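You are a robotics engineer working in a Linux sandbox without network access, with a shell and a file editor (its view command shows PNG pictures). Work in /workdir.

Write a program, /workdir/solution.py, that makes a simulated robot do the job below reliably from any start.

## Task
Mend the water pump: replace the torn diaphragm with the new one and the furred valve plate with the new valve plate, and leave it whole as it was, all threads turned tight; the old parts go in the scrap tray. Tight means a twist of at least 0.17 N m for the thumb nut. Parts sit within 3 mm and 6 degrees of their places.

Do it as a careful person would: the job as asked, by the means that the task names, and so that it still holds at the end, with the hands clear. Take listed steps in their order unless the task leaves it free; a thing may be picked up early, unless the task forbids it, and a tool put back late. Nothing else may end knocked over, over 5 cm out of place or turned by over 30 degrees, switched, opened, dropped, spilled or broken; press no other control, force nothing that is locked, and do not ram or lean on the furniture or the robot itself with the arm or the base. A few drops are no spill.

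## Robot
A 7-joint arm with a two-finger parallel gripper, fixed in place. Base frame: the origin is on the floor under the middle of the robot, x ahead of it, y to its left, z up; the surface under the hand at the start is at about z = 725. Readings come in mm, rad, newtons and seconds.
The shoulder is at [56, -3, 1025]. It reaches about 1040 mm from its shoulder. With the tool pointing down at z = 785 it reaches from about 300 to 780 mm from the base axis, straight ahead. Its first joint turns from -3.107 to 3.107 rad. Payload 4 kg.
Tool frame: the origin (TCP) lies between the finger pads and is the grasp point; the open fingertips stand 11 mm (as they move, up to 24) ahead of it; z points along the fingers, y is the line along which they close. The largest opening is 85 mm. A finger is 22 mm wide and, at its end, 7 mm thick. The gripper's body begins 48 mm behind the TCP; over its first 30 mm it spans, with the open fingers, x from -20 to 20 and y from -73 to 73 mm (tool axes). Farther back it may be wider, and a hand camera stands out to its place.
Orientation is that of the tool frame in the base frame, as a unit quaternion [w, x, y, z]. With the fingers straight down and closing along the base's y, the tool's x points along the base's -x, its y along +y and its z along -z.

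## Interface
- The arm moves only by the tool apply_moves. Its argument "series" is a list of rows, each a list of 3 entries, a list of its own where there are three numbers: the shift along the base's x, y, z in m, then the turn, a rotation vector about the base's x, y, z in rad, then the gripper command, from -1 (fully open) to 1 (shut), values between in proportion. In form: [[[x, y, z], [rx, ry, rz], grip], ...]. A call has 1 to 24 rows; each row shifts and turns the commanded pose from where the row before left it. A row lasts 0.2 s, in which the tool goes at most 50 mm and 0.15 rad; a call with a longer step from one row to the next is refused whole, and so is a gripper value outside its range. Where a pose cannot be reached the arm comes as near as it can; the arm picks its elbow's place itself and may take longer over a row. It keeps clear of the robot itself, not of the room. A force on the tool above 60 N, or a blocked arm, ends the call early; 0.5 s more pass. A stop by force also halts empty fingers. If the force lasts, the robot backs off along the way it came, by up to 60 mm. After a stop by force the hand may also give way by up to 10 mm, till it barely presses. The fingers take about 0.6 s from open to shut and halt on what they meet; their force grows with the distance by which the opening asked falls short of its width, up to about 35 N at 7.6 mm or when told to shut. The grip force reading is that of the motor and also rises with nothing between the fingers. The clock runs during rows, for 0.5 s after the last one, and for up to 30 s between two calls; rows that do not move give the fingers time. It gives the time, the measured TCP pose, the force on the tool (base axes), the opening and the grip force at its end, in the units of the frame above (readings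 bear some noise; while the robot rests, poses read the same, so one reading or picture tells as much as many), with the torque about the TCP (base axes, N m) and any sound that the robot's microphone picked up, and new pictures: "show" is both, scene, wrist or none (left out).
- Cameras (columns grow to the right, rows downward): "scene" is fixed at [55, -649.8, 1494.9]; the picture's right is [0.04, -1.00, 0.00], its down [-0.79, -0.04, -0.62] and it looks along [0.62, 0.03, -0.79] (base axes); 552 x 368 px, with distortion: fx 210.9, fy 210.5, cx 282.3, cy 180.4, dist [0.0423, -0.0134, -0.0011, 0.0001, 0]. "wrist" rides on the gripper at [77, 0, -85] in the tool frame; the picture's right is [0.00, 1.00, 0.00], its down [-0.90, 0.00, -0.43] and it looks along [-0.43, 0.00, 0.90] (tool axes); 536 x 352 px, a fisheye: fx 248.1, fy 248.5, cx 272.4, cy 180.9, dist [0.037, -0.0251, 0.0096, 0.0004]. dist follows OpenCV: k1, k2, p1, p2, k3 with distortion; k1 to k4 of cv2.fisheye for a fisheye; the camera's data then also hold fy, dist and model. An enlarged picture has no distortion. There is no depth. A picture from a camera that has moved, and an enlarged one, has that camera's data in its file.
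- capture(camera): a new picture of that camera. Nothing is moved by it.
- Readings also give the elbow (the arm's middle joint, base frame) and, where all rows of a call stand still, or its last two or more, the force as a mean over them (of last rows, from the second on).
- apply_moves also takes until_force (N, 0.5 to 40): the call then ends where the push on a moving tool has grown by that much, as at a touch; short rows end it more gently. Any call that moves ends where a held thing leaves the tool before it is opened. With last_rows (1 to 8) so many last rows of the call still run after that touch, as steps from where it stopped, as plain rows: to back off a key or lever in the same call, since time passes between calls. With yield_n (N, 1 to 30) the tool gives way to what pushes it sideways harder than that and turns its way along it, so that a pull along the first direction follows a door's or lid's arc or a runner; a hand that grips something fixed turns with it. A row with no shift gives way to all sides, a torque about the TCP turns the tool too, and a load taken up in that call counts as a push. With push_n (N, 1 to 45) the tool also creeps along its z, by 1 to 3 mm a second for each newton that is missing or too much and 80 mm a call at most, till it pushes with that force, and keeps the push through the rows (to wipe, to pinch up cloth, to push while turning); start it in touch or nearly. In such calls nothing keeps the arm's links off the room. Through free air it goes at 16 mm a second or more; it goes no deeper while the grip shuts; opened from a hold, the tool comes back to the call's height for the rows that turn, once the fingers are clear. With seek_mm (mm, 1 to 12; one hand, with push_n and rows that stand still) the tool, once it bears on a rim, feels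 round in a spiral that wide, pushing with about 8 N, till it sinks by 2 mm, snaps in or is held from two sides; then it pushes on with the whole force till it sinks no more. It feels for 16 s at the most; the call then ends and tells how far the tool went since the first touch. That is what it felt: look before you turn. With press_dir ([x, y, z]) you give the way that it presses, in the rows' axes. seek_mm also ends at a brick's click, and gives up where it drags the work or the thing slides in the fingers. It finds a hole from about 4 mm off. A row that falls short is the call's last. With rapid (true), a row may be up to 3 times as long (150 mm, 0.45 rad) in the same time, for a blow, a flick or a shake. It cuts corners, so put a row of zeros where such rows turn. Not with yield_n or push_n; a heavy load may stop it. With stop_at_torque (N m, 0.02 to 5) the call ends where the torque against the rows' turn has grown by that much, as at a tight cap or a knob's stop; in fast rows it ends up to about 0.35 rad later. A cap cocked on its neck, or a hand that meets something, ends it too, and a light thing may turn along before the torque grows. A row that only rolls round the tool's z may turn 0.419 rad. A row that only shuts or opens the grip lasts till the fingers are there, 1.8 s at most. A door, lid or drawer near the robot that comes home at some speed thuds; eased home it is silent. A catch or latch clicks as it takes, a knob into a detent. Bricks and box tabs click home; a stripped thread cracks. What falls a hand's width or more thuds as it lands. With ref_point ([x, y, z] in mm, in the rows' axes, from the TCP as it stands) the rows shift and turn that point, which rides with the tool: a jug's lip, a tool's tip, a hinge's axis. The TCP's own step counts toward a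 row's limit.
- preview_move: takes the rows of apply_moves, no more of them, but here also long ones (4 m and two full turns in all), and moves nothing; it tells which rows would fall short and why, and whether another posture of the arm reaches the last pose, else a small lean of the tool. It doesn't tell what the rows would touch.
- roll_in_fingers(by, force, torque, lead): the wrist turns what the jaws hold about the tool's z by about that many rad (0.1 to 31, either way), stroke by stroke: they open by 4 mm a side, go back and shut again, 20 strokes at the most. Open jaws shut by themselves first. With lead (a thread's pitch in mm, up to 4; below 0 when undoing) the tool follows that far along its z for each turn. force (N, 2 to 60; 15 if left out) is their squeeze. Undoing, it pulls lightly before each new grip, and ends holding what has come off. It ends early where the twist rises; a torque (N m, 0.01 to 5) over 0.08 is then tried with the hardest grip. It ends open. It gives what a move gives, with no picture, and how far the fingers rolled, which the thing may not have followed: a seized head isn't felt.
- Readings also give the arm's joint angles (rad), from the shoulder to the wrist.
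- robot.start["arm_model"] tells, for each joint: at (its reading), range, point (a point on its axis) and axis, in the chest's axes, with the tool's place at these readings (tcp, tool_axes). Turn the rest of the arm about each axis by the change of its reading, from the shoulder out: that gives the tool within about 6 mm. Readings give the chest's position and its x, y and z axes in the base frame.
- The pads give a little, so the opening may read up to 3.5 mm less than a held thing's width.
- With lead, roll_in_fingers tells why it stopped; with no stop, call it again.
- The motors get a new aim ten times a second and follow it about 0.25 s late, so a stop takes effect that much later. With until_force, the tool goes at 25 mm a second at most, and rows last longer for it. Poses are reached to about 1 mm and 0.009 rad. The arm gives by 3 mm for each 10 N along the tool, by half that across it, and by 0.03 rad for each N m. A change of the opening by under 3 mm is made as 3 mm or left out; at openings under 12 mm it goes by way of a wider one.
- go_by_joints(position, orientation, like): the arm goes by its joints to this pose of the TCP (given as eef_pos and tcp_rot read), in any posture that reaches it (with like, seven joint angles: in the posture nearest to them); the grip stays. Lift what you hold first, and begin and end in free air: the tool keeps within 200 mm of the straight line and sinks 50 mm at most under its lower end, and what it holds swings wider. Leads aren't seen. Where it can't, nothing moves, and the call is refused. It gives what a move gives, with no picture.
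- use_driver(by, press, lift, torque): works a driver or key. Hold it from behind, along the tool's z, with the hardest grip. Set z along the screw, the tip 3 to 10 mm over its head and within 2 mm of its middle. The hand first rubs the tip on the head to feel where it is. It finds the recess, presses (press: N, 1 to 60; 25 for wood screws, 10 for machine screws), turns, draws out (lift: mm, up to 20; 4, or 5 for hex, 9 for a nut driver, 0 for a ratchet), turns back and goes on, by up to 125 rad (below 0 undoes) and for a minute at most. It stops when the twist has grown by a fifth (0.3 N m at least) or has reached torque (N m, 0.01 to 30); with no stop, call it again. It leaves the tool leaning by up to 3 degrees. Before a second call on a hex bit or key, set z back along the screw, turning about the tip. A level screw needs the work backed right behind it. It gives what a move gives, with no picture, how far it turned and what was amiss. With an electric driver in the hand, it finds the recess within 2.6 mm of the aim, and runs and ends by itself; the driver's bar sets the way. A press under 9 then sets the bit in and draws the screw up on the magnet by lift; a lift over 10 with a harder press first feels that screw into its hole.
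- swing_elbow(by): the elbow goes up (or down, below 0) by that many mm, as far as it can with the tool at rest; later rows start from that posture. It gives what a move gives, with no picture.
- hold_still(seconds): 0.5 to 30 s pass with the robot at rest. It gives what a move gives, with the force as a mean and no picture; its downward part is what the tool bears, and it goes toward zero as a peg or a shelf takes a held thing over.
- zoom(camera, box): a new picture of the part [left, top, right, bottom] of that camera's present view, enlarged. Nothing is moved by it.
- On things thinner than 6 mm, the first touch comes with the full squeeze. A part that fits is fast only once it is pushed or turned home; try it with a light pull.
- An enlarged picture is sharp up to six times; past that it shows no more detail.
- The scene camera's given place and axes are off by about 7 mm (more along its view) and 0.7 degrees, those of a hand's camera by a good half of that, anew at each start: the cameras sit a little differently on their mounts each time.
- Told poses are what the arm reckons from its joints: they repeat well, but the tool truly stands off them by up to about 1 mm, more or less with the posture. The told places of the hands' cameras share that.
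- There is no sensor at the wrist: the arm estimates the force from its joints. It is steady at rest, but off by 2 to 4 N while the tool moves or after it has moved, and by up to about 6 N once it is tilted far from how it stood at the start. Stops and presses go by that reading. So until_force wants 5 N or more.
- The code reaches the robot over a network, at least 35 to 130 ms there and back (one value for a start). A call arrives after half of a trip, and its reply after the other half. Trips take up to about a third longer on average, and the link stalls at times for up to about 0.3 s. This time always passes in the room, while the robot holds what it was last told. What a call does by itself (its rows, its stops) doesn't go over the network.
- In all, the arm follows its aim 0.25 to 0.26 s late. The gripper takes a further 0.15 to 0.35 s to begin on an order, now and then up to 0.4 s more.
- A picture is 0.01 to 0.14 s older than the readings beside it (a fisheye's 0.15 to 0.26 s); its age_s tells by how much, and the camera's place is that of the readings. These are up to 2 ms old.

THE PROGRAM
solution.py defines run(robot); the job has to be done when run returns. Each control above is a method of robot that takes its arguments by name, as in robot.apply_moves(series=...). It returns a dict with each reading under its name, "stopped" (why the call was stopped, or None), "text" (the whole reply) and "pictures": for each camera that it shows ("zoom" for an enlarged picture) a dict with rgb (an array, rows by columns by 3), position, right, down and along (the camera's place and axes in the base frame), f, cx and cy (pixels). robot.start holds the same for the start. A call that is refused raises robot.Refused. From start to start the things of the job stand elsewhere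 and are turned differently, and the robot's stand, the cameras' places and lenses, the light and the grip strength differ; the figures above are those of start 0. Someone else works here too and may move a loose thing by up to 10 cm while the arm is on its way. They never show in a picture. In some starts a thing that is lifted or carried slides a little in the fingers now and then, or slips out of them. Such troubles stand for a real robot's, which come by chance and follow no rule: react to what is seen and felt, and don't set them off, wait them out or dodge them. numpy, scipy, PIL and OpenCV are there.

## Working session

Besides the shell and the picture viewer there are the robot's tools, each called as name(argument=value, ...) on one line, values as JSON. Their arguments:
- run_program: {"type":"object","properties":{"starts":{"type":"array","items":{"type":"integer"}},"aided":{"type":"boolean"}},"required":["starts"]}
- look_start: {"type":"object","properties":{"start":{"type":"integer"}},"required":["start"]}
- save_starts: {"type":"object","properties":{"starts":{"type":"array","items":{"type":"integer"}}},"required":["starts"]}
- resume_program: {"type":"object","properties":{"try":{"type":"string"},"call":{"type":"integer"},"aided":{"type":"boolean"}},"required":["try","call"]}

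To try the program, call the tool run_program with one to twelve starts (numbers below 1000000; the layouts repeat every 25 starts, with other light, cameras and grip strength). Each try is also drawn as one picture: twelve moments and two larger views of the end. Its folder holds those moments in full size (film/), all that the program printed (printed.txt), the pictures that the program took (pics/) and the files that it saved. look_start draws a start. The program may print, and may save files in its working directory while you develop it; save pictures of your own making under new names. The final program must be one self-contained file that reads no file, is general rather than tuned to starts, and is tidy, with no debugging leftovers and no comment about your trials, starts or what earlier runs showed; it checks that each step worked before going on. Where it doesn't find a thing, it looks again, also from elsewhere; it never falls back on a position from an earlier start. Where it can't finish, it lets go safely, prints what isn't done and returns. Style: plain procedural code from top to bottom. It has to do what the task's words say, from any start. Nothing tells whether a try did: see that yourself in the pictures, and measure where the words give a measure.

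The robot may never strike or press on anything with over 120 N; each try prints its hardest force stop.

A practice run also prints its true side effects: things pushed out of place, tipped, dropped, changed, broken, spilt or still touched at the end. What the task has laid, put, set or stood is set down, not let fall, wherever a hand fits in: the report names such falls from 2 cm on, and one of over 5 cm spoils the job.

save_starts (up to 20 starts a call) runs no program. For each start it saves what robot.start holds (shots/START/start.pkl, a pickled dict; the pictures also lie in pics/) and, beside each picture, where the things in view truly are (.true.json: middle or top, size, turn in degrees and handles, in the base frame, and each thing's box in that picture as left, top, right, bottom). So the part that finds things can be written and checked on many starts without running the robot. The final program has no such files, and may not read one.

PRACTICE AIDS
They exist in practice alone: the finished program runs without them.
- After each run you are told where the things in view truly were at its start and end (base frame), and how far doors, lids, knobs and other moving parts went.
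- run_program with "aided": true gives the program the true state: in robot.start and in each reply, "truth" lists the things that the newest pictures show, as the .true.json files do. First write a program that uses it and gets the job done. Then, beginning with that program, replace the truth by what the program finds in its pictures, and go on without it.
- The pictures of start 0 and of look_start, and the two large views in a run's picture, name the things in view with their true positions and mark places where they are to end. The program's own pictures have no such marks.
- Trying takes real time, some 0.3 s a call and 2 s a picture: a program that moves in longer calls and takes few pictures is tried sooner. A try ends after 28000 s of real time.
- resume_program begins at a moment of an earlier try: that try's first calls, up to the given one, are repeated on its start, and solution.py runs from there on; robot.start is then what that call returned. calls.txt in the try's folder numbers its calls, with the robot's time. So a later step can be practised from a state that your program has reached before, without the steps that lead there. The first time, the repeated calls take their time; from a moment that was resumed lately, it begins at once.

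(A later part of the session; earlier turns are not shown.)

```bash
cd /workdir; cat /tmp/t38.txt; cat src/a_shapes.py src/b_fit.py
```

```text
runs/034_start18 369 [[411.0, -526.0], [441.0, -539.0], [386.0, -546.0], [436.0, -506.0]]
runs/034_start18 372 [[411.0, -531.0], [431.0, -506.0], [371.0, -561.0], [429.0, -559.0]]
runs/034_start18 376 [[414.0, -536.0], [434.0, -511.0], [384.0, -549.0], [444.0, -549.0]]
runs/034_start18 379 [[416.0, -529.0], [446.0, -516.0], [399.0, -556.0], [419.0, -496.0]]
runs/034_start18 383 [[404.0, -529.0], [424.0, -504.0], [434.0, -541.0], [391.0, -559.0]]
  367 [] 12s
  370 ['0.56 [ 420. -528.  749.] 180'] 15s
  373 ['0.63 [ 419. -528.  749.] 180'] 7s
  377 ['0.52 [ 419. -527.  749.] 180'] 7s
  380 ['0.62 [ 420. -528.  749.] 180'] 27s
  384 ['0.52 [ 420. -529.  750.] 175'] 25s
runs/035_start15 286 [[409.0, -487.0], [434.0, -507.0], [274.0, -405.0], [439.0, -475.0]]
runs/035_start15 289 [[424.0, -475.0], [444.0, -500.0], [412.0, -505.0], [456.0, -470.0]]
runs/035_start15 292 [[419.0, -487.0], [444.0, -507.0], [382.0, -375.0], [449.0, -475.0]]
runs/035_start15 295 [[436.0, -470.0], [329.0, -232.0], [329.0, -200.0], [359.0, -245.0]]
runs/035_start15 300 [[424.0, -495.0], [444.0, -470.0], [334.0, -220.0], [309.0, -200.0]]
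  293 ['0.61 [ 328. -206.  749.] 180'] 6s
runs/035_start22 216 [[191.0, -604.0], [188.0, -636.0], [143.0, -561.0], [223.0, -596.0]]
runs/035_start22 220 [[161.0, -554.0], [131.0, -566.0], [136.0, -534.0], [156.0, -586.0]]
runs/035_start22 223 [[201.0, -614.0], [161.0, -574.0], [326.0, -579.0], [141.0, -549.0]]
runs/035_start22 226 [[193.0, -626.0], [151.0, -551.0], [218.0, -606.0], [181.0, -596.0]]
runs/035_start22 231 [[201.0, -611.0], [148.0, -556.0], [176.0, -631.0], [226.0, -634.0]]
  213 ['0.59 [ 181. -628.  749.] 180'] 6s
  217 [] 6s
  221 ['0.51 [ 180. -628.  749.] 180'] 27s
  224 [] 6s
  227 [] 6s
  232 ['0.56 [ 182. -627.  749.] 180'] 7s
"""Mend the water pump: fit a new diaphragm and valve plate and close it again.

Lengths are in mm, angles in rad. A pose is a 4 x 4 matrix; a thing's frame
lies in the middle of its underside. Things are found by fitting the edges of
their shapes to pictures, and the same shapes keep the hand clear of them.
"""
from types import SimpleNamespace as Record

import cv2
import numpy as np
from scipy.optimize import least_squares
from scipy.spatial.transform import Rotation

UP = np.array([0.0, 0.0, 1.0])
NONE = np.zeros(3)
TURN = 2 * np.pi
CORNERS = np.array([[1, 1], [-1, -1], [1, -1], [-1, 1]])  # crosswise order

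SHOULDER = np.array([60.0, 0.0, 1024.7])
UPPER_ARM, FOREARM, WRIST_TO_TCP = 420.8, 314.4, 309.5
LONGEST_STRETCH = 733.0  # from the shoulder to the wrist
MOST_BEND, WRIST_STOP = 2.0, 2.85  # how far the wrist is bent, and rolled either way
WIDEST = 85.0
ROUGH_TABLE = 725.0
CELL = 2.5  # of the table's map
FLANGE_TOP, PIN_TOP, STUD_TOP, STUD_OFFSET = 82.0, 100.0, 126.0, 30.0
BOSS_TOP, BLOCK_TOP, TRAY_FLOOR, DISC_RADIUS = 33.0, 50.0, 4.0, 29.0
THREAD_LENGTH, PITCH = 6.0, 1.0
TIGHT = 0.21  # N m: what the task asks, and some for the noise of the reading
RED, ORANGE, BRASS = (-0.2, 0.4, 0.36), (0.93, 0.33, 0.27), (1.4, 0.28, 0.26)
YELLOW, BLUE, GREY = (1.57, 0.22, 0.35), (-2.45, 0.42, 0.45), (-2.2, 0.5, 0.12)

arm = Record()
room = Record()


class Stuck(Exception):
    """A step could not be done."""


class Blocked(Stuck):
    """The arm did not get to a pose."""


class Slipped(Stuck):
    """The held thing has left the fingers."""


# ---------------------------------------------------------------- geometry

def pose(place=NONE, turn=NONE):
    matrix = np.eye(4)
    matrix[:3, :3] = Rotation.from_rotvec(turn).as_matrix()
    matrix[:3, 3] = place
    return matrix


def shifted(frame, by, turn=NONE):
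    """The pose shifted along the base's axes and turned about its own origin."""
    result = frame.copy()
    result[..., :3, :3] = Rotation.from_rotvec(turn).as_matrix() @ frame[..., :3, :3]
    result[..., :3, 3] += by
    return result


def apply(frame, points):
    return points @ frame[:3, :3].T + frame[:3, 3]


def length(vectors):
    return np.linalg.norm(vectors, axis=-1)


def unit(vectors):
    return vectors / (length(vectors)[..., None] + 1e-12)


def level(angle):
    return np.array([np.cos(angle), np.sin(angle), 0.0])


def bearing(vector):
    return np.arctan2(vector[1], vector[0])


def turn_between(first, second):
    return Rotation.from_matrix(second[:3, :3] @ first[:3, :3].T).as_rotvec()


def downward(heading, lean=0.0, place=NONE):
    """A hand with its camera toward `heading`, and its fingers leaning that way."""
    return pose(place, UP * heading) @ np.diag([1, -1, -1, 1]) @ pose(turn=[0, lean, 0])


def tilt(frame):
    return np.arccos(np.clip(frame[..., 2, 2], -1, 1))


def grid(centre, reach, step):
    """Points of a level square; rows run along y and columns along x."""
    line = step * np.arange(-round(reach / step), round(reach / step) + 1)
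    x, y = np.meshgrid(line, line)
    return np.stack([x, y, 0 * x], -1) + centre


# ------------------------------------------------------------------ shapes

def prism(half, span, at=(0, 0), corner=None, wall=np.inf, frame=np.eye(4), edged=True):
    """A rod, tube or round-cornered block that runs along z over `span`."""
    half = np.array([*np.broadcast_to(half, 2), (span[1] - span[0]) / 2], float)
    return Record(frame=frame @ pose([*at, sum(span) / 2]), half=half, wall=wall,
                  corner=half[0] if corner is None else corner, edged=edged)


def disc_shape(height):
    spots = [prism(9.5, (height, height), 17.6 * level(TURN * (k / 3 + 1 / 4))[:2])
             for k in range(3)]
    return [prism(DISC_RADIUS, (0, height), wall=23.5)] + spots


MOTOR_SHAPE = (
    [prism((74.5, 54.5), (0, 9.5), corner=0.5), prism(36, (9.2, 64)),
     prism(39.8, (64, FLANGE_TOP), corner=8),
     prism(5, (FLANGE_TOP, 97.5)), prism(3, (PIN_TOP, PIN_TOP))]
    + [prism(4.7, (10.5, 10.5), corner * (60, 40)) for corner in CORNERS]
    + [prism(2.9, (FLANGE_TOP, 125), corner * STUD_OFFSET) for corner in CORNERS]
    + [prism(2, (STUD_TOP, STUD_TOP), corner * STUD_OFFSET) for corner in CORNERS])
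HEAD_SHAPE = (
    [prism(32.9, (0, 29.5)), prism((16.9, 13.9), (29.5, 48.3), corner=2.8),
     prism(8.5, (-51.5, 51.5), wall=4, frame=pose([0, 0, 15], [0, TURN / 4, 0]))]
    + [prism(9, (0, BOSS_TOP), corner * STUD_OFFSET, wall=5.6) for corner in CORNERS])
NUT_SHAPE = [prism(12, (15, 25), wall=8.6), prism(8, (0, 15), wall=4.6)]
TRAY_SHAPE = [prism((52.5, 90), (27.5, 27.5), corner=10, wall=3),
              prism((52.5, 90), (0, 28), corner=10, wall=3, edged=False),
              prism((50, 87.5), (0, 12), corner=8, wall=3, edged=False),
              prism((50, 87.5), (0, TRAY_FLOOR), corner=8, edged=False)]


def stud_seat(stud, up=0.0):
    """A nut's frame on the pump, `up` mm short of tight."""
    return pose([*CORNERS[stud] * STUD_OFFSET, FLANGE_TOP + BOSS_TOP + up])


def fingertip(opening):
    """How far the fingertips stand ahead of the TCP."""
    return np.interp(opening, [0, 25, 34, 58, 72, WIDEST], [24, 23.7, 23, 19.3, 15.7, 11])


def hand_shape(opening):
    tip, side = fingertip(opening), opening / 2
    shape = [prism((20, 45 + opening / 3), (-78, -48), corner=8),
             prism((38, 46), (-142, -78), corner=30), prism(46, (-310, -142)),
             prism((85, 22), (-120, -78), (10, 0), corner=2),
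             prism((24, 50), (-175, -135), (54, 0), corner=15)]
    for sign in (1, -1):
        shape += [prism((11, 3.6), (tip - 38, tip), (0, sign * (side + 3.6)), corner=0.5),
                  prism((14, 9), (tip - 46, tip - 35), (0, sign * (side + 9)), corner=2),
                  prism((20, 16), (-48, tip - 46), (0, sign * (side + 14)), corner=4)]
    return shape


def placed(shape, frame):
    return [Record(**{**vars(solid), "frame": frame @ solid.frame}) for solid in shape]


def rim(solid, spacing, inset=0.0):
    """Points round the solid's middle section, with their outward normals."""
    angles = np.arange(0.5, 129) * TURN / 128
    normals = np.stack([np.cos(angles), np.sin(angles), 0 * angles], -1)
    points = np.sign(normals) * (solid.half - solid.corner) + (solid.corner - inset) * normals
    run_up = np.concatenate([[0], np.cumsum(length(np.diff(points, axis=0)))])
    marks = np.linspace(0, run_up[-1], max(16, int(run_up[-1] / spacing)), endpoint=False)
    both = np.stack([np.interp(marks, run_up, column)
                     for column in np.hstack([points, normals]).T], -1)
    return both[:, :3], both[:, 3:]


def skin(solids):
    """Points all over the sides of the solids."""
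    points = []
    for solid in solids:
        spacing = 4 + solid.half[:2].min() / 5
        ring = rim(solid, spacing)[0]
        for height in np.linspace(-1, 1, 2 + int(2 * solid.half[2] / spacing)):
            points.append(apply(solid.frame, ring + UP * height * solid.half[2]))
    return np.concatenate(points)


def body(shape):
    return Record(shape=shape, skin=skin(shape))


def distance(solids, points, limit=30.0):
    """Signed distance from each point to the nearest solid, up to `limit`."""
    flat = points.reshape(-1, 3)
    squares = np.einsum("ij,ij->i", flat, flat)
    nearest = np.full(len(flat), float(limit))
    for solid in solids:
        middle = solid.frame[:3, 3]
        close = np.flatnonzero(squares - 2 * (flat @ middle) + middle @ middle
                               < (length(solid.half) + limit) ** 2)
        x, y, z = (np.abs((flat[close] - middle) @ solid.frame[:3, :3]) - solid.half).T
        side = beyond(x + solid.corner, y + solid.corner) - solid.corner
        side = np.maximum(side, -side - solid.wall)
        nearest[close] = np.minimum(nearest[close], beyond(side, z))
    return nearest.reshape(points.shape[:-1])


def beyond(a, b):
    """Signed distance from a right-angled corner, given those from its faces."""
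    return np.hypot(np.maximum(a, 0), np.maximum(b, 0)) + np.minimum(np.maximum(a, b), 0)


def edges(solids, eye, screens=()):
    """Points and directions along the edges of the solids that the eye sees."""
    points, directions = [], []
    for solid in (solid for solid in solids if solid.edged):
        spacing = 1.2 + solid.half[:2].min() / 20
        local_eye = (eye - solid.frame[:3, 3]) @ solid.frame[:3, :3]
        height = solid.half[2]
        ring, normals = rim(solid, spacing)
        lines = [(ring + UP * z, np.cross(UP, normals)) for z in {height, -height}]
        facing = np.sum((local_eye - ring) * normals, -1) > 0
        rise = np.arange(1 - height, height, spacing)[:, None] * UP
        lines += [(point + rise, UP + 0 * rise) for point in ring[facing != np.roll(facing, 1)]]
        if np.isfinite(solid.wall):
            ring, normals = rim(solid, spacing, solid.wall)
            lines.append((ring + UP * np.sign(local_eye[2]) * height, np.cross(UP, normals)))
        points += [apply(solid.frame, line[0]) for line in lines]
        directions += [line[1] @ solid.frame[:3, :3].T for line in lines]
    points, directions = np.concatenate(points), np.concatenate(directions)
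    from_point, from_eye = np.linspace(1, 12, 32) ** 2, -np.arange(40.0, 140, 8)
    for steps in (from_point[:6], from_point[6:], from_eye):
        whole = length(eye - points)[:, None]
        steps = np.where(steps > 0, steps, whole + steps)
        rays = points[:, None] + unit(eye - points)[:, None] * steps[..., None]
        free = distance([*solids, *screens], rays, 0.0) > -0.2
        seen = np.all(free | (steps < 1) | (steps > whole - 30), axis=1)
        points, directions = points[seen], directions[seen]
    return points, directions


# ------------------------------------------------------------------ things

def new_thing(name, shape, colour, patch, period, width=0.0, waist=0.0, **more):
    """A thing not yet found.

    colour: its hue against the table, the spread of that, and its least strength.
    patch: how wide the colour shows.
    period: the turn after which it looks the same.
    lying, rolled: its tilt when on its side, and how it is then turned about its own axis.
    width, waist, sides: how wide it is gripped, how high, and from where.
    offset: how much nearer to the camera its foot hangs in the fingers than it seems to.
    sure: the share of its edges that must show; doubt: what is let off in poor light.
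    fresh: it is a new disc, whose colour tells it apart and whose spots show its top.
    on: the thing that it moves with; misses: grasps that have not got it.
    """
    points = skin(shape)
    middle = UP * points[:, 2].max() / 2
    thing = Record(name=name, shape=shape, colour=colour, patch=patch, period=period,
                   width=width, waist=waist, skin=points, middle=middle,
                   radius=length(points - middle).max(), sides=np.arange(24) * TURN / 24,
                   lying=TURN / 4, disc=False, fresh=False, soft=False, sure=0.5, doubt=0.0,
                   rolled=0.0, offset=0.0, pose=None, on=None, misses=[])
    vars(thing).update(more)
    room.things.append(thing)
    return thing


def new_disc(name, height, colour, **more):
    return new_thing(name, disc_shape(height), colour, 50, TURN / 3, 2 * DISC_RADIUS, height / 2,
                     disc=True, **more)


def centre(thing):
    return apply(thing.pose, thing.middle)


def askew(thing):
    return tilt(thing.pose) > 0.04


def overturned(thing):
    return pose(2 * thing.middle, [np.pi, 0, 0])


def others(*but):
    return [thing for thing in room.things
            if thing.pose is not None and not any(thing is left_out for left_out in but)]


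def solids_of(things):
    return [solid for thing in things for solid in placed(thing.shape, thing.pose)]


def obstacles(*but):
    return room.furniture + solids_of(others(arm.held, *but))


def riders(thing):
    """The thing and all that moves with it."""
    return [thing] + [part for part in others() if part.on is thing]


def put(thing, frame):
    change = frame @ np.linalg.inv(thing.pose)
    for part in riders(thing):
        part.pose = change @ part.pose


def lay_flat(thing, height):
    put(thing, pose([*thing.pose[:2, 3], height], UP * bearing(thing.pose[:3, 0])))


def whole_shape(thing):
    return placed(solids_of(riders(thing)), np.linalg.inv(thing.pose))


# -------------------------------------------------- fitting shapes to pictures

NO_FIT = Record(share=0.0, merit=-np.inf)
STANDING = (4, 4, 0.4, 0.003, 0.003, 0.1)  # plays, as fine_pose takes them
LOOSE = (5, 5, 5, 0.18, 0.18, 0.18)
FALLEN = (6, 6, 10, 0.18, 0.18, 0.18)
WIDTHS = (2.5, 1.4, 0.8)  # how far off an edge is looked for, round by round


def gradients(rgb, blur=1.2, caution=3, dimming=0.0):
    """How fast each colour changes across and down the picture, against its grain.

    Changes of mere brightness count less by the share `dimming`.
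    """
    shade = cv2.GaussianBlur(np.log(rgb.astype(np.float32) + 30), (0, 0), blur)
    shade -= dimming * shade.mean(-1, keepdims=True)
    across, down = cv2.Sobel(shade, -1, 1, 0), cv2.Sobel(shade, -1, 0, 1)
    grain = 0.02 * (1 - dimming) + caution * np.median(np.sqrt((across ** 2 + down ** 2).sum(-1)))
    return across / grain, down / grain


def edge_field(across, down):
    """The cosine and sine of twice each edge's direction; they fade where there is no edge."""
    field = np.stack([(across ** 2 - down ** 2).sum(-1), 2 * (across * down).sum(-1)], -1)
    return field / ((across ** 2 + down ** 2).sum(-1)[..., None] + 1)


def view_of(picture, mount=np.eye(4)):
    told = pose(picture["position"])
    axes = np.stack([picture["right"], picture["down"], picture["along"]], -1)
    told[:3, :3] = Rotation.from_matrix(axes).as_matrix()
    return Record(picture=picture, told=told, frame=told @ mount, screens=[], paint=None,
                  gradients=gradients(picture["rgb"]))


def project(picture, camera, points):
    """Pixels of the points, by the lens of `picture` at the pose `camera`."""
    x, y, z = np.moveaxis((points - camera[:3, 3]) @ camera[:3, :3], -1, 0)
    x, y = x / np.maximum(z, 1), y / np.maximum(z, 1)
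    if picture.get("model") == "fisheye":
        radius = np.hypot(x, y) + 1e-9
        angle = np.arctan(radius)
        scale = angle * np.polyval([*picture["dist"][::-1], 1], angle ** 2) / radius
        x, y = x * scale, y * scale
    elif "dist" in picture:
        scale = np.polyval([*picture["dist"][1::-1], 1], np.minimum(x * x + y * y, 4))
        x, y = x * scale, y * scale
    return np.stack([picture["cx"] + picture["f"] * x,
                     picture["cy"] + picture.get("fy", picture["f"]) * y], -1)


def sample(image, pixels):
    return cv2.remap(image, pixels.astype(np.float32), None, cv2.INTER_LINEAR)


def seen_at(view, image, points):
    return sample(image, project(view.picture, view.frame, points))


def within(picture, pixels, margin):
    size = np.array(picture["rgb"].shape[1::-1])
    return np.all((pixels >= margin) & (pixels <= size - 1 - margin), axis=-1)


def pixels_per_mm(view, point):
    return view.picture["f"] / max(20, (point - view.frame[:3, 3]) @ view.frame[:3, 2])


def outline(view, shape, frame, screens):
    """The shape's edge points in this view, their pixels and their normals there."""
    points, directions = edges(placed(shape, frame), view.frame[:3, 3], [*view.screens, *screens])
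    pixels = project(view.picture, view.frame, points)
    normals = unit(project(view.picture, view.frame, points + directions) - pixels)[:, ::-1]
    keep = within(view.picture, pixels, 3)
    return points[keep], pixels[keep], normals[keep] * (1, -1)


def cover(view, frame, shifts):
    """What share of a thing's coloured part lies on that colour, at each shift of its pose."""
    if view.paint is None:
        return np.ones(len(shifts))
    return seen_at(view, view.paint, apply(frame, view.painted) + shifts[:, None]).mean(-1)


def rough_poses(view, shape, guesses, reach, screens, count):
    """Slide each guess about by up to `reach`; give the poses that lie best on edges."""
    step = max(1.0, reach / 12)
    blur = 0.6 * step * pixels_per_mm(view, guesses[0][:3, 3])
    field = cv2.GaussianBlur(edge_field(*view.gradients), (0, 0), blur)
    shifts = grid(NONE, reach, step).reshape(-1, 3)
    found = []
    for guess in guesses:
        scores = cover(view, guess, shifts)
        if scores.max() < 0.4:
            continue
        points, _, normals = outline(view, shape, guess, screens)
        if len(points) < 20:
            continue
        x, y = normals.T
        seen = seen_at(view, field, points + shifts[:, None])
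        scores += (seen[..., 0] @ (x * x - y * y) + seen[..., 1] @ (2 * x * y)) / (len(points) + 30)
        found.append((scores.max(), shifted(guess, shifts[scores.argmax()])))
    return [frame for _, frame in sorted(found, key=lambda item: -item[0])[:count]]


def nearest_edges(view, shape, frame, width, screens):
    """Pair the shape's edge points with the picture's edges up to `width` mm away."""
    points, pixels, normals = outline(view, shape, frame, screens)
    if len(points) == 0:
        return None
    scale = pixels_per_mm(view, points.mean(0))
    offsets = np.linspace(-1, 1, 41) * max(3.0, width * scale)
    line = pixels[:, None] + normals[:, None] * offsets[:, None]
    across, down = (sample(part, line) for part in view.gradients)
    x, y = normals.T[..., None, None]
    strength = length(across * x + down * y) - 0.7 * length(across * y - down * x)
    peaks = np.zeros(strength.shape, bool)
    peaks[:, 1:-1] = strength[:, 1:-1] >= np.maximum(strength[:, 2:], strength[:, :-2])
    strength = np.maximum(strength, 0) * peaks
    best = (np.sqrt(strength) * (1 - 0.5 * (offsets / offsets[-1]) ** 2)).argmax(1)
    each = np.arange(len(points))
    return Record(view=view, points=apply(np.linalg.inv(frame), points), pixels=line[each, best],
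                  normals=normals / scale, near=max(0.45, 1.2 / scale),
                  weights=1 - 1 / (1 + strength[each, best] ** 2))


def misfit(pair, frame, camera):
    """How far, in mm, each edge point lies from its edge in the picture."""
    pixels = project(pair.view.picture, camera, apply(frame, pair.points))
    return np.sum((pixels - pair.pixels) * pair.normals, -1)


def fine_pose(views, shape, guess, play, screens=(), camera_play=(0,) * 6, widths=WIDTHS):
    """Fit the pose, and if asked the camera's mount, to the edges in the views.

    A play tells how far each shift and turn is likely to be off. The result's share
    is how much of the shape's edges was found; its merit also counts their length.
    """
    plays = np.array([*play, *camera_play], float)
    free = np.flatnonzero(plays)

    def poses(values):
        change = np.zeros(12)
        change[free] = values * plays[free]
        return shifted(guess, change[:3], change[3:6]), pose(change[6:9], change[9:])

    def residuals(values):
        frame, mount = poses(values)
        off = np.concatenate([misfit(pair, frame, pair.camera @ mount) for pair in pairs])
        robust = np.sign(off) * np.sqrt(np.log1p((4 * off / width) ** 2))
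        return np.concatenate([robust * weights * trust, values])

    values = np.zeros(len(free))
    frame, mount = poses(values)
    for width in widths:
        pairs = []
        for view in views:
            moved = Record(**{**vars(view), "frame": view.frame @ mount})
            pair = nearest_edges(moved, shape, frame, width, screens)
            if pair:
                pair.camera = view.frame
                pairs.append(pair)
        if not pairs:
            return NO_FIT
        weights = np.concatenate([pair.weights for pair in pairs])
        trust = np.sqrt(40 * len(pairs) / (weights @ weights + 40))
        values = least_squares(residuals, values, max_nfev=12).x
        frame, mount = poses(values)
    hits = np.concatenate([np.abs(misfit(pair, frame, pair.camera @ mount)) < pair.near
                           for pair in pairs])
    share = (hits @ weights) / (len(hits) + 10)
    return Record(share=share, merit=(share - 0.4) * len(hits), pose=frame, mount=mount)


def best_fit(view, shape, guesses, reach, play, screens=(), count=3, widths=WIDTHS):
    fits = [fine_pose([view], shape, rough, play, screens, widths=widths)
            for rough in rough_poses(view, shape, guesses, reach, screens, count)]
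    fits = [fit for fit in fits if fit is not NO_FIT and cover(view, fit.pose, NONE[None]) > 0.55]
    return max(fits, key=lambda fit: fit.share, default=NO_FIT)
```

```bash
cd /workdir; cat src/d_see.py
```

```text
# ----------------------------------------------------------------- looking

def wrist_view(picture):
    view = view_of(picture, arm.mount)
    view.hand = view.told @ np.linalg.inv(arm.camera)
    view.screens = placed(hand_shape(arm.opening), view.hand)
    return view


def wide_view(camera="wrist"):
    picture = arm.robot.capture(camera=camera)["pictures"][camera]
    return wrist_view(picture) if camera == "wrist" else view_of(picture)


def close_view(point, radius, camera="wrist"):
    """An enlarged picture of what lies within `radius` of the point."""
    lens = arm.robot.start["pictures"][camera]
    frame = arm.hand @ arm.camera @ arm.mount if camera == "wrist" else view_of(lens).frame
    ray = unit(point - frame[:3, 3])
    sides = unit(np.cross(ray, frame[:3, :2].T))
    pixels = project(lens, frame, point + radius * np.concatenate([sides, -sides]))
    size = np.array(lens["rgb"].shape[1::-1])
    low = np.clip(pixels.min(0), 0, size - 24)
    high = np.clip(pixels.max(0), low + 24, size)
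    box = [int(edge) for edge in (*low, *high)]
    picture = arm.robot.zoom(camera=camera, box=box)["pictures"]["zoom"]
    return wrist_view(picture) if camera == "wrist" else view_of(picture)


def look_at(point, aside, away, above):
    """Face the point with the hand's camera from so far away and above; tell whether it can.

    With `aside` 0 the camera is beyond the point, and with half a turn on the robot's side.
    """
    eye = point + away * level(bearing(point - SHOULDER) + aside) + UP * above
    outward = bearing(eye - SHOULDER)
    hands = np.array([downward(outward + aside, lean) for aside in np.arange(-1.5, 1.6, 0.5)
                      for lean in np.arange(-0.2, 0.9, 0.1)])
    hands[:, :3, 3] = eye - hands[:, :3, :3] @ arm.camera[:3, 3]
    past_fingers = unit(arm.camera[:3, 2] + UP)
    costs = strain(hands) + 8 * (1 - hands[:, :3, :3] @ past_fingers @ unit(point - eye))
    costs[gaps(hands, body(hand_shape(WIDEST)), body(obstacles())) < 15] = np.inf
    if costs.min() > 2:
        return False
    travel(hands[costs.argmin()], WIDEST)
    return True


def tints(rgb):
    """Redness, yellowness and brightness of each pixel, against those of the table."""
    colours = cv2.blur(rgb.astype(np.float32), (3, 3))
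    red, green, blue = np.moveaxis(np.log(colours + 8), -1, 0)
    result = np.stack([red - green, green - blue, green], -1) - room.tint
    return np.where(colours.max(-1, keepdims=True) > 40, result, np.nan)


def coloured(colour, rgb):
    hue, spread, least = colour
    red, yellow, _ = np.moveaxis(tints(rgb), -1, 0)
    return np.float32((np.abs(np.arctan2(yellow, red) - hue) < spread)
                      & (np.hypot(red, yellow) > least))


def against_tray(view, point):
    return distance(solids_of([room.tray]), np.linspace(view.frame[:3, 3], point, 100)).min() < 15


def covered_by(view, clouds):
    """The pixels that lie within the outline of any of the clouds of points."""
    mask = np.zeros(view.picture["rgb"].shape[:2], np.float32)
    for points in clouds:
        pixels = project(view.picture, view.frame, points)
        cv2.fillConvexPoly(mask, cv2.convexHull(np.int32(pixels)), 1)
    return mask


def by_colour(view, thing, frame):
    """For the pump head or a tipped nut, the view with heed to where its colour has to show.

    The head's edges look alike from above and below. Brass glints, so its edges go by
    colour too; against the yellow tray that is of no use.
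    """
    view, rgb = Record(**vars(view)), view.picture["rgb"]
    if thing is room.head:
        view.paint = coloured(RED, rgb) if tilt(frame) < 2.6 else 1 - coloured(RED, rgb)
        view.painted = grid(UP * (BLOCK_TOP - 4), 10, 2).reshape(-1, 3)
    elif (thing.colour is BRASS and abs(tilt(frame) - TURN / 4) < 1.4
          and not against_tray(view, apply(frame, thing.middle))):
        brush = cv2.getStructuringElement(cv2.MORPH_ELLIPSE, (21, 21))
        view.paint = cv2.morphologyEx(coloured(BRASS, rgb), cv2.MORPH_CLOSE, brush)
        view.paint *= 1 - covered_by(view, [apply(room.tray.pose, room.tray.skin)])
        view.painted, view.gradients = thing.skin, gradients(rgb, 1.5, dimming=0.8)
    return view


def colour_scores(view, thing, colour, points):
    """How much of a colour of the thing shows round each point of a level grid."""
    things = [apply(other.pose, other.skin) for other in others(*riders(thing))]
    fingers = [skin([solid]) for solid in view.screens[-6:] if colour is GREY]
    known = seen_at(view, covered_by(view, things + fingers), points)
    plan_view = seen_at(view, view.picture["rgb"], points)
    match = coloured(colour, plan_view)
    if colour is BRASS:  # its glints are white
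        match[(plan_view[..., :2].min(-1) > 245) & (known == 0) & (room.space > 0)] = 1
    share, unexplained = (cv2.GaussianBlur(match * weight, (0, 0), thing.patch / 3 / CELL)
                          for weight in (1, 1 - 0.9 * known))
    return (share > 0.12) * (np.minimum(unexplained, 0.25) + 0.25 * unexplained)


def ring_scores(view, points):
    """How clearly a disc, on the table or on the pump, shows at each point of a level grid."""
    plan_view = seen_at(view, view.picture["rgb"], points)
    cosines, sines = np.moveaxis(edge_field(*gradients(plan_view, 0.8, 1)), -1, 0)
    x, y, _ = np.moveaxis(grid(NONE, 48, CELL), -1, 0)
    twice, scores = 2 * np.arctan2(y, x), 0
    for radius in (DISC_RADIUS, 1.35 * DISC_RADIUS):
        ring = np.exp(-((np.hypot(x, y) - radius) / CELL) ** 2)
        match = (cv2.filter2D(cosines, -1, ring * np.cos(twice))
                 + cv2.filter2D(sines, -1, ring * np.sin(twice))) / ring.sum()
        scores = np.maximum(scores, 3 * (match - 0.45))
    for known in (other for other in others() if other.disc):
        scores[off_sight(centre(known), view.frame[:3, 3], points) < 15] = 0
    return scores


def off_sight(place, eye, points):
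    """How far the place lies from the lines of sight to the points."""
    return length(np.cross(place - eye, unit(points - eye)))


def peaks(scores, points, apart, count):
    """The points that score best, some way apart."""
    found = []
    while scores.max() > 0 and len(found) < count:
        found.append(points[np.unravel_index(scores.argmax(), scores.shape)])
        scores = scores * (length(points - found[-1]) > apart)
    return found


def spins(thing, coarseness=4.0):
    """Turns about the thing's own axis, `coarseness` mm apart at its rim."""
    return np.array([pose(turn=UP * angle)
                     for angle in np.arange(0, thing.period + 1e-6, coarseness / thing.radius)])


def at_rest(thing, frame, eye):
    """Mend a fitted pose by how the thing must rest: in a stance of its own, on something."""
    middle = apply(frame, thing.middle)
    for slope in (0, thing.lying, np.pi):
        if abs(slope - tilt(frame)) < 2.5 / thing.radius:
            turn = unit(np.cross(UP, frame[:3, 2])) * (slope - tilt(frame))
            frame = pose(middle, turn) @ pose(-middle) @ frame
    if thing.colour is BRASS and tilt(frame) < 0.04 and room.head.on:
        for seat in (room.pump.pose @ stud_seat(stud, THREAD_LENGTH) for stud in range(4)):
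            perch = apply(seat, thing.middle)
            if off_sight(perch, eye, middle) < 2.5 and length(perch - middle) < 25:
                return seat
    points = apply(frame, thing.skin)
    feet = points[points[:, 2] < points[:, 2].min() + 1.5]
    shifts = unit(middle - eye) * np.arange(-15, 15, 0.3)[:, None]
    free = distance(obstacles(thing), feet + shifts[:, None]).min(1) > 0
    return shifted(frame, min(shifts[1:][free[:-1] & ~free[1:]], key=length, default=NONE))


def refresh(thing, view=None, reach=12):
    """Fit the thing anew near where it was; tell whether it is there."""
    view = view or close_view(centre(thing), 0.9 * thing.radius + reach + 3)
    view = by_colour(view, thing, thing.pose)
    stances = [[shifted(thing.pose, NONE, UP * aside / thing.radius) for aside in (0, -5, 5)]]
    if thing.fresh:
        stances += [thing.pose @ way_up @ spins(thing) for way_up in (np.eye(4), overturned(thing))]
    fit = max((best_fit(view, whole_shape(thing), guesses, reach,
                        LOOSE if askew(thing) else STANDING, solids_of(others(*riders(thing))), 2)
               for guesses in stances), key=lambda fit: fit.merit)
    if fit.share < thing.sure - thing.doubt:
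        return False
    put(thing, at_rest(thing, fit.pose, view.frame[:3, 3]) if askew(thing) else fit.pose)
    return True


def resting(thing, turn, height, eye, point):
    """The thing, so turned, resting at that height with its middle on the line of sight."""
    around = apply(turn, thing.skin - thing.middle)
    along = (height - around[:, 2].min() - eye[2]) / (point - eye)[2]
    return pose(eye + along * (point - eye)) @ turn @ pose(-thing.middle)


def plausible(view, thing, seen, frame):
    """Whether the thing as seen could rest so: not in the air, in another, or just one like it."""
    eye, middle = view.frame[:3, 3], apply(seen, thing.middle)
    twins = [other for other in others() if other.width == thing.width
             and off_sight(centre(other), eye, middle) < 7
             and not (other.disc and other.on is room.pump and (middle - centre(other))[2] > 5.5)]
    if thing.disc:
        face = seen_at(view, view.picture["rgb"], apply(frame, grid(thing.middle, 20, 1.0)))
        twins += [other for other in room.things if other.fresh and other is not thing
                  and coloured(other.colour, face).mean() > 0.15]
    if (abs(unit(middle - eye) @ frame[:3, 2]) < 0.35  # edge on, a rim looks like any line
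            and (thing.disc or (thing.colour is BRASS and against_tray(view, middle)))):
        return False
    return not twins and -7 < distance(obstacles(), apply(frame, thing.skin)).min() < 6


def ledges(thing, ray):
    """Heights above the table's at which the thing may rest, seen along this ray."""
    if thing is room.head and length(ray - apply(room.pump.pose, UP * PIN_TOP)).min() < 100:
        return [room.table + FLANGE_TOP + up for up in (-22, 8, 38)]  # it may hang on a stud
    hit = [*ray[distance(obstacles(), ray) < 0], ray[-1] - thing.middle][0][2]
    return [hit - 5, hit + 20] if hit > room.table + 30 else []


def fits_at(thing, point, anyhow):
    """Fits of the thing along the line of sight to the point: upright, or lying anyhow."""
    view = close_view(point, (1.5 if anyhow else 1.1) * thing.radius + 25)
    eye = view.frame[:3, 3]
    ray = np.linspace(eye, point, 200)
    heights = [room.table] + (ledges(thing, ray) if anyhow else [])
    nearby = solids_of(other for other in others()
                       if length(ray - centre(other)).min() < other.radius + thing.radius)
    propped = np.arange(0.3, 1.3, 0.3)
    reach, count, widths, enough = min(24, 1.2 * thing.radius), 3, WIDTHS, thing.sure + 0.03
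    if thing is room.head:  # being large, it lies farther off the nearest guess
        reach, count, widths, enough = 36, 12, (6, 5, 4, *WIDTHS), thing.sure + 0.1
    fits = []
    for slopes in ([0], [np.pi], [thing.lying], propped, np.pi - propped)[:5 if anyhow else 1]:
        if len(slopes) > 1 and not nearby and any(fit.share > 0.6 for fit in fits):
            break
        turns = [pose(turn=UP * heading) @ pose(turn=[slope, 0, 0]) @ spin
                 for slope in slopes for spin in spins(thing, 14 if slope else 4)
                 for heading in np.arange(0, TURN, 0.22 / (np.sin(slope) + 0.02))]
        if thing is room.head and slopes[0] < np.pi:  # its red top has to show
            turns = [turn for turn in turns if turn[:3, 2] @ unit(eye - point) > -0.3]
        for height in heights if turns else ():
            guesses = [resting(thing, turn, height, eye, point) for turn in turns]
            fit = best_fit(by_colour(view, thing, guesses[-1]), thing.shape, guesses, reach,
                           FALLEN if anyhow else STANDING, nearby, count, widths)
            if fit.share > enough:
                seen, fit.pose = fit.pose, at_rest(thing, fit.pose, eye) if anyhow else fit.pose
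                fits += [fit] if plausible(view, thing, seen, fit.pose) else []
    return fits


def shows_from_nearer(thing):
    """Whether a closer look bears out where the thing was found; if not, the hand goes back."""
    place, start = centre(thing), arm.aim
    for aside in (1.7, -1.7):
        if look_at(place, aside, 50, 260) and refresh(thing):
            return True
    travel(start)
    return False


def find(thing, near, anyhow):
    """Search the table for a thing, from above `near` and then from all round.

    One that may lie anyhow is first looked for where it would land if it fell straight down.
    It is taken as found once it has shown in the same place twice.
    """
    was, thing.pose, thing.on = thing.pose, None, None
    fall = np.linspace(near, [near[0], near[1], room.table], 100)
    landing = fall[distance(obstacles(), fall) < thing.middle[2]][:1] if anyhow else []
    sightings, near = [near], fall[-1]
    likelihood = room.top * np.exp(-length(room.cells - near) / (1000 if was is None else 250))
    for aside, away, count in ((np.pi, 60, 4), (-1.7, 190, 6), (1.7, 190, 9),
                               (0, 90, 25), (np.pi, 230, 25), (-2.4, 120, 25)):
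        if not look_at(near, aside, away, 350):
            continue
        view, points, earlier = wide_view(), room.cells + thing.middle, np.array(sightings)
        scores = colour_scores(view, thing, thing.colour, points)
        if thing is room.head:  # overturned, it shows no red
            scores += 0.3 * colour_scores(view, thing, GREY, points)
        elif thing.disc and any(other.fresh for other in others()):
            scores += ring_scores(view, points)
        for point in [*landing, *peaks(scores * likelihood, points, 0.8 * thing.patch + 8, count)]:
            fits = fits_at(thing, point, anyhow)
            if not fits:
                continue
            found = max(fits, key=lambda fit: fit.merit).pose
            thing.pose = found if was is None else was
            put(thing, min(found @ alike(thing),
                           key=lambda option: length(turn_between(option, thing.pose))))
            sightings.append(centre(thing))
            if not anyhow or length(earlier - centre(thing)).min() < 4 or shows_from_nearer(thing):
                return
            thing.pose = None
    raise Stuck(f"the {thing.name} is nowhere to be seen")


def find_moved_pump():
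    pump, place = room.pump, centre(room.pump)
    for aside in (np.pi, 1.7, -1.7):
        if look_at(place, aside, 80, 330):
            guesses = [shifted(pump.pose, shift, UP * angle) for angle in np.arange(-0.6, 0.7, 0.1)
                       for shift in grid(NONE, 80, 80).reshape(-1, 3)]
            fit = best_fit(close_view(place, 220), whole_shape(pump), guesses, 40, STANDING)
            if fit.share > pump.sure:
                put(pump, fit.pose)
                return
    raise Stuck("the pump is nowhere to be seen")


def find_again(thing):
    """Search, from higher up, for a thing that did not show where it was."""
    place, base = centre(thing), thing.on
    if thing is room.pump:
        find_moved_pump()
    else:
        find(thing, place, thing is not room.tray)
    if length(centre(thing) - place) < 3:
        thing.on, thing.doubt = base, min(0.18, thing.doubt + 0.06)


def alike(thing):
    """The turns about its own axis that leave the thing looking the same."""
    count = round(TURN / thing.period) if thing.period else 24
    return np.array([pose(turn=UP * TURN * k / count) for k in range(count)])


# ------------------------------------------------------ getting to know the room

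def set_table(height):
    room.table = height
    room.furniture = [prism(3000, (height - 200, height), edged=False)]


def spot_pump(camera):
    """Places where this camera may be seeing the pump, best first."""
    pump = room.pump
    view = wide_view(camera)
    points = grid(SHOULDER * (1, 1, 0) + UP * (room.table + FLANGE_TOP + BLOCK_TOP), 900, CELL)
    in_reach = np.abs(length((points - SHOULDER)[..., :2]) - 580) < 300
    fits = []
    for point in peaks(colour_scores(view, pump, RED, points) * in_reach, points, 32, 9):
        close = close_view(point - UP * 35, 105, camera)
        foot = pose(point - UP * (FLANGE_TOP + BLOCK_TOP))
        fits.append(best_fit(close, whole_shape(pump), [foot @ spin for spin in spins(pump, 9)],
                             24, (10, 10, 10, 0.015, 0.015, 0.1)))
        if fits[-1].share > 0.5:
            break
    return sorted((fit for fit in fits if fit.share > 0.25), key=lambda fit: -fit.share)


def find_pump():
    """Find the pump with the hand's camera, first where the scene camera suggests."""
    outward = bearing(arm.hand[:3, 3] - SHOULDER)
    places = [fit.pose[:3, 3] for fit in spot_pump("scene")[:2]]
    places += [SHOULDER + 580 * level(outward + aside) for aside in (0, 0.7, -0.7, 1.4, -1.4)]
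    for x, y, _ in places:
        place = np.array([x, y, room.table])
        if look_at(place, np.pi, 90, 420):
            for fit in spot_pump("wrist")[:1]:
                if fit.share > room.pump.sure:
                    put(room.pump, pose(fit.pose[:3, 3], UP * bearing(fit.pose[:3, 0])))
                    return
    raise Stuck("the pump is nowhere to be seen")


def feel_height():
    """Touch the top of the pump head, to learn the table's height; tell whether it was met."""
    top = apply(room.pump.pose, UP * (FLANGE_TOP + BLOCK_TOP))
    travel(downward(bearing(top - SHOULDER), 0, top + UP * (fingertip(16) + 28)), 16)
    touches = []
    for step in (2.5, 1.0, 1.0, 1.0):
        if rise(top[2] + fingertip(16) - 20 - arm.aim[2, 3], step, until_force=6):
            break
        touches.append(arm.hand[2, 3] - fingertip(16))
        rise(4)
        if len(touches) > 1 and abs(touches[-1] - touches[-2]) < 1:
            put(room.pump, shifted(room.pump.pose, UP * (touches[-1] - top[2])))
            set_table(room.pump.pose[2, 3])
            return True
    return False


def calibrate():
    """Learn from pictures all round the pump how the camera sits; tell whether they agree."""
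    pump, shape = room.pump, whole_shape(room.pump)
    top = apply(pump.pose, UP * STUD_TOP)
    views, seen = [], []
    for k, aside in enumerate((-2.5, -1.25, 0, 1.25, 2.5)):
        hand = downward(bearing(top - SHOULDER) + aside, 0, top + UP * (65, 80)[k % 2])
        travel(raised(hand @ pose([-25, (20, -25)[k % 2], 0]), 0), WIDEST)
        follow([arm.aim])
        view = close_view(top, 66)
        fit = best_fit(view, shape, [shifted(pump.pose, UP * up) for up in (-6, 0, 6)], 22,
                       (6, 6, 6, 0.02, 0.02, 0.04))
        if fit.share > pump.sure:
            views.append(view)
            seen.append(np.linalg.inv(view.frame) @ fit.pose)
    if len(views) < 4:
        return False
    marks = np.array([[*corner * STUD_OFFSET, z] for corner in CORNERS for z in (60, 140)])

    def guess(values):
        return shifted(pump.pose, [*values[6:8], 0], UP * values[8]), pose(values[:3], values[3:6])

    def disagreement(values):
        frame, mount = guess(values)
        return np.concatenate([50 * values[3:6]] + [
            (apply(view.told @ mount @ sight, marks) - apply(frame, marks)).ravel()
            for view, sight in zip(views, seen)])

    frame, mount = guess(least_squares(disagreement, np.zeros(9), loss="soft_l1").x)
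    for view in views:
        view.frame = view.told @ mount
    fit = fine_pose(views, shape, frame, (3, 3, 0, 0, 0, 0.03),
                    camera_play=(3, 3, 3, 0.01, 0.01, 0.01), widths=(1.5, 0.8))
    if fit.share < pump.sure:
        return False
    put(pump, fit.pose)
    arm.mount = mount @ fit.mount
    return True


def measure_pump():
    for _ in range(3):
        find_pump()
        if feel_height() and calibrate():
            return
    raise Stuck("the pump could not be measured")


def map_table():
    """Map where the table is bare, and note the leaflet that leans behind the work."""
    foot = room.pump.pose[:3, 3]
    outward = level(bearing(foot - SHOULDER))
    room.cells = grid(foot, 550, CELL)
    from_pump = length(room.cells - foot)
    bare, paper = np.zeros((2, *from_pump.shape), bool)
    for aim, aside, away in ((-140, 0, 50), (100, np.pi, 100)):
        if look_at(foot + aim * outward, aside, away, 400):
            view = wide_view()
            seen = tints(seen_at(view, view.picture["rgb"], room.cells))
            usual = np.nanmedian(seen[(from_pump > 110) & (from_pump < 190)], axis=0)
            room.tint = room.tint + usual
            seen -= usual
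            bare |= (length(seen[..., :2]) < 0.11) & (seen[..., 2] > -0.8)
            paper |= (length(seen[..., :2] + (0.14, 0.19)) < 0.13) & (seen[..., 2] > 0.1)
    bare = largest_patch(cv2.medianBlur(np.uint8(bare), 5))
    if bare.sum() * CELL ** 2 < 250 ** 2:
        raise Stuck("no bare table is to be seen")
    room.space = CELL * cv2.distanceTransform(np.uint8(bare), cv2.DIST_L2, 5)
    room.top = hull(bare)
    paper = np.uint8(paper & (from_pump > 100) & ((room.cells - foot) @ outward > -50))
    paper = cv2.morphologyEx(paper, cv2.MORPH_CLOSE, np.ones((5, 5), np.uint8))
    leaflet = largest_patch(paper)
    if leaflet.sum() * CELL ** 2 > 120 ** 2:
        room.top &= ~hull(note_leaflet(leaflet, bearing(outward)))


def largest_patch(mask):
    _, labels = cv2.connectedComponents(mask, connectivity=4)
    return labels == 1 + np.bincount(labels.ravel(), minlength=2)[1:].argmax()


def hull(mask):
    filled = np.zeros(mask.shape, np.uint8)
    return cv2.fillConvexPoly(filled, cv2.convexHull(cv2.findNonZero(np.uint8(mask))), 1) > 0


def note_leaflet(mask, outward):
    """Stand a leaning board on the straight near edge of the mask; give its cells."""
    points = room.cells[mask]
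    lines = []
    for angle in outward + np.arange(-0.8, 0.8, 0.01):
        counts, bounds = np.histogram(points @ level(angle), np.arange(0, 1500, 2 * CELL))
        steps = counts[2:] - 3 * counts[:-2]
        lines.append((steps.max(), angle, bounds[steps.argmax() + 1]))
    _, angle, near = max(lines)
    behind, along = room.cells @ level(angle) - near, room.cells @ level(angle + TURN / 4)
    ends = np.percentile(along[mask & (behind > 0) & (behind < 25)], [0.5, 99.5])
    foot = near * level(angle) + ends.mean() * level(angle + TURN / 4) + UP * room.table
    room.furniture.append(prism((20, np.ptp(ends) / 2 + 10), (0, 300), (20, 0), corner=0.5,
                                frame=pose(foot, UP * angle) @ pose(turn=[0, 0.44, 0])))
    return mask & (behind > 0)


def fence_clutter():
    """Stand a box over what else is on the table, to be neither searched nor reached into."""
    strange = room.top & (room.space == 0) & (length(room.cells - centre(room.pump)) > 300)
    for thing in others():
        strange &= length(room.cells - centre(thing)) > thing.radius + 40
    strange = cv2.morphologyEx(np.uint8(strange), cv2.MORPH_OPEN, np.ones((5, 5), np.uint8))
    strange = cv2.morphologyEx(strange, cv2.MORPH_CLOSE, np.ones((21, 21), np.uint8))
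    for contour in cv2.findContours(strange, cv2.RETR_EXTERNAL, cv2.CHAIN_APPROX_SIMPLE)[0]:
        (column, row), size, degrees = cv2.minAreaRect(contour)
        if min(size) * CELL > 80 and cv2.contourArea(contour) > 0.4 * np.prod(size):
            middle = room.cells[0, 0] + CELL * np.array([column, row, 0])
            room.furniture.append(prism(np.array(size) * CELL / 2, (0, 100), corner=0.5,
                                        frame=pose(middle, UP * np.radians(degrees))))
    room.top &= distance(room.furniture, room.cells + UP * 10) > 0
```

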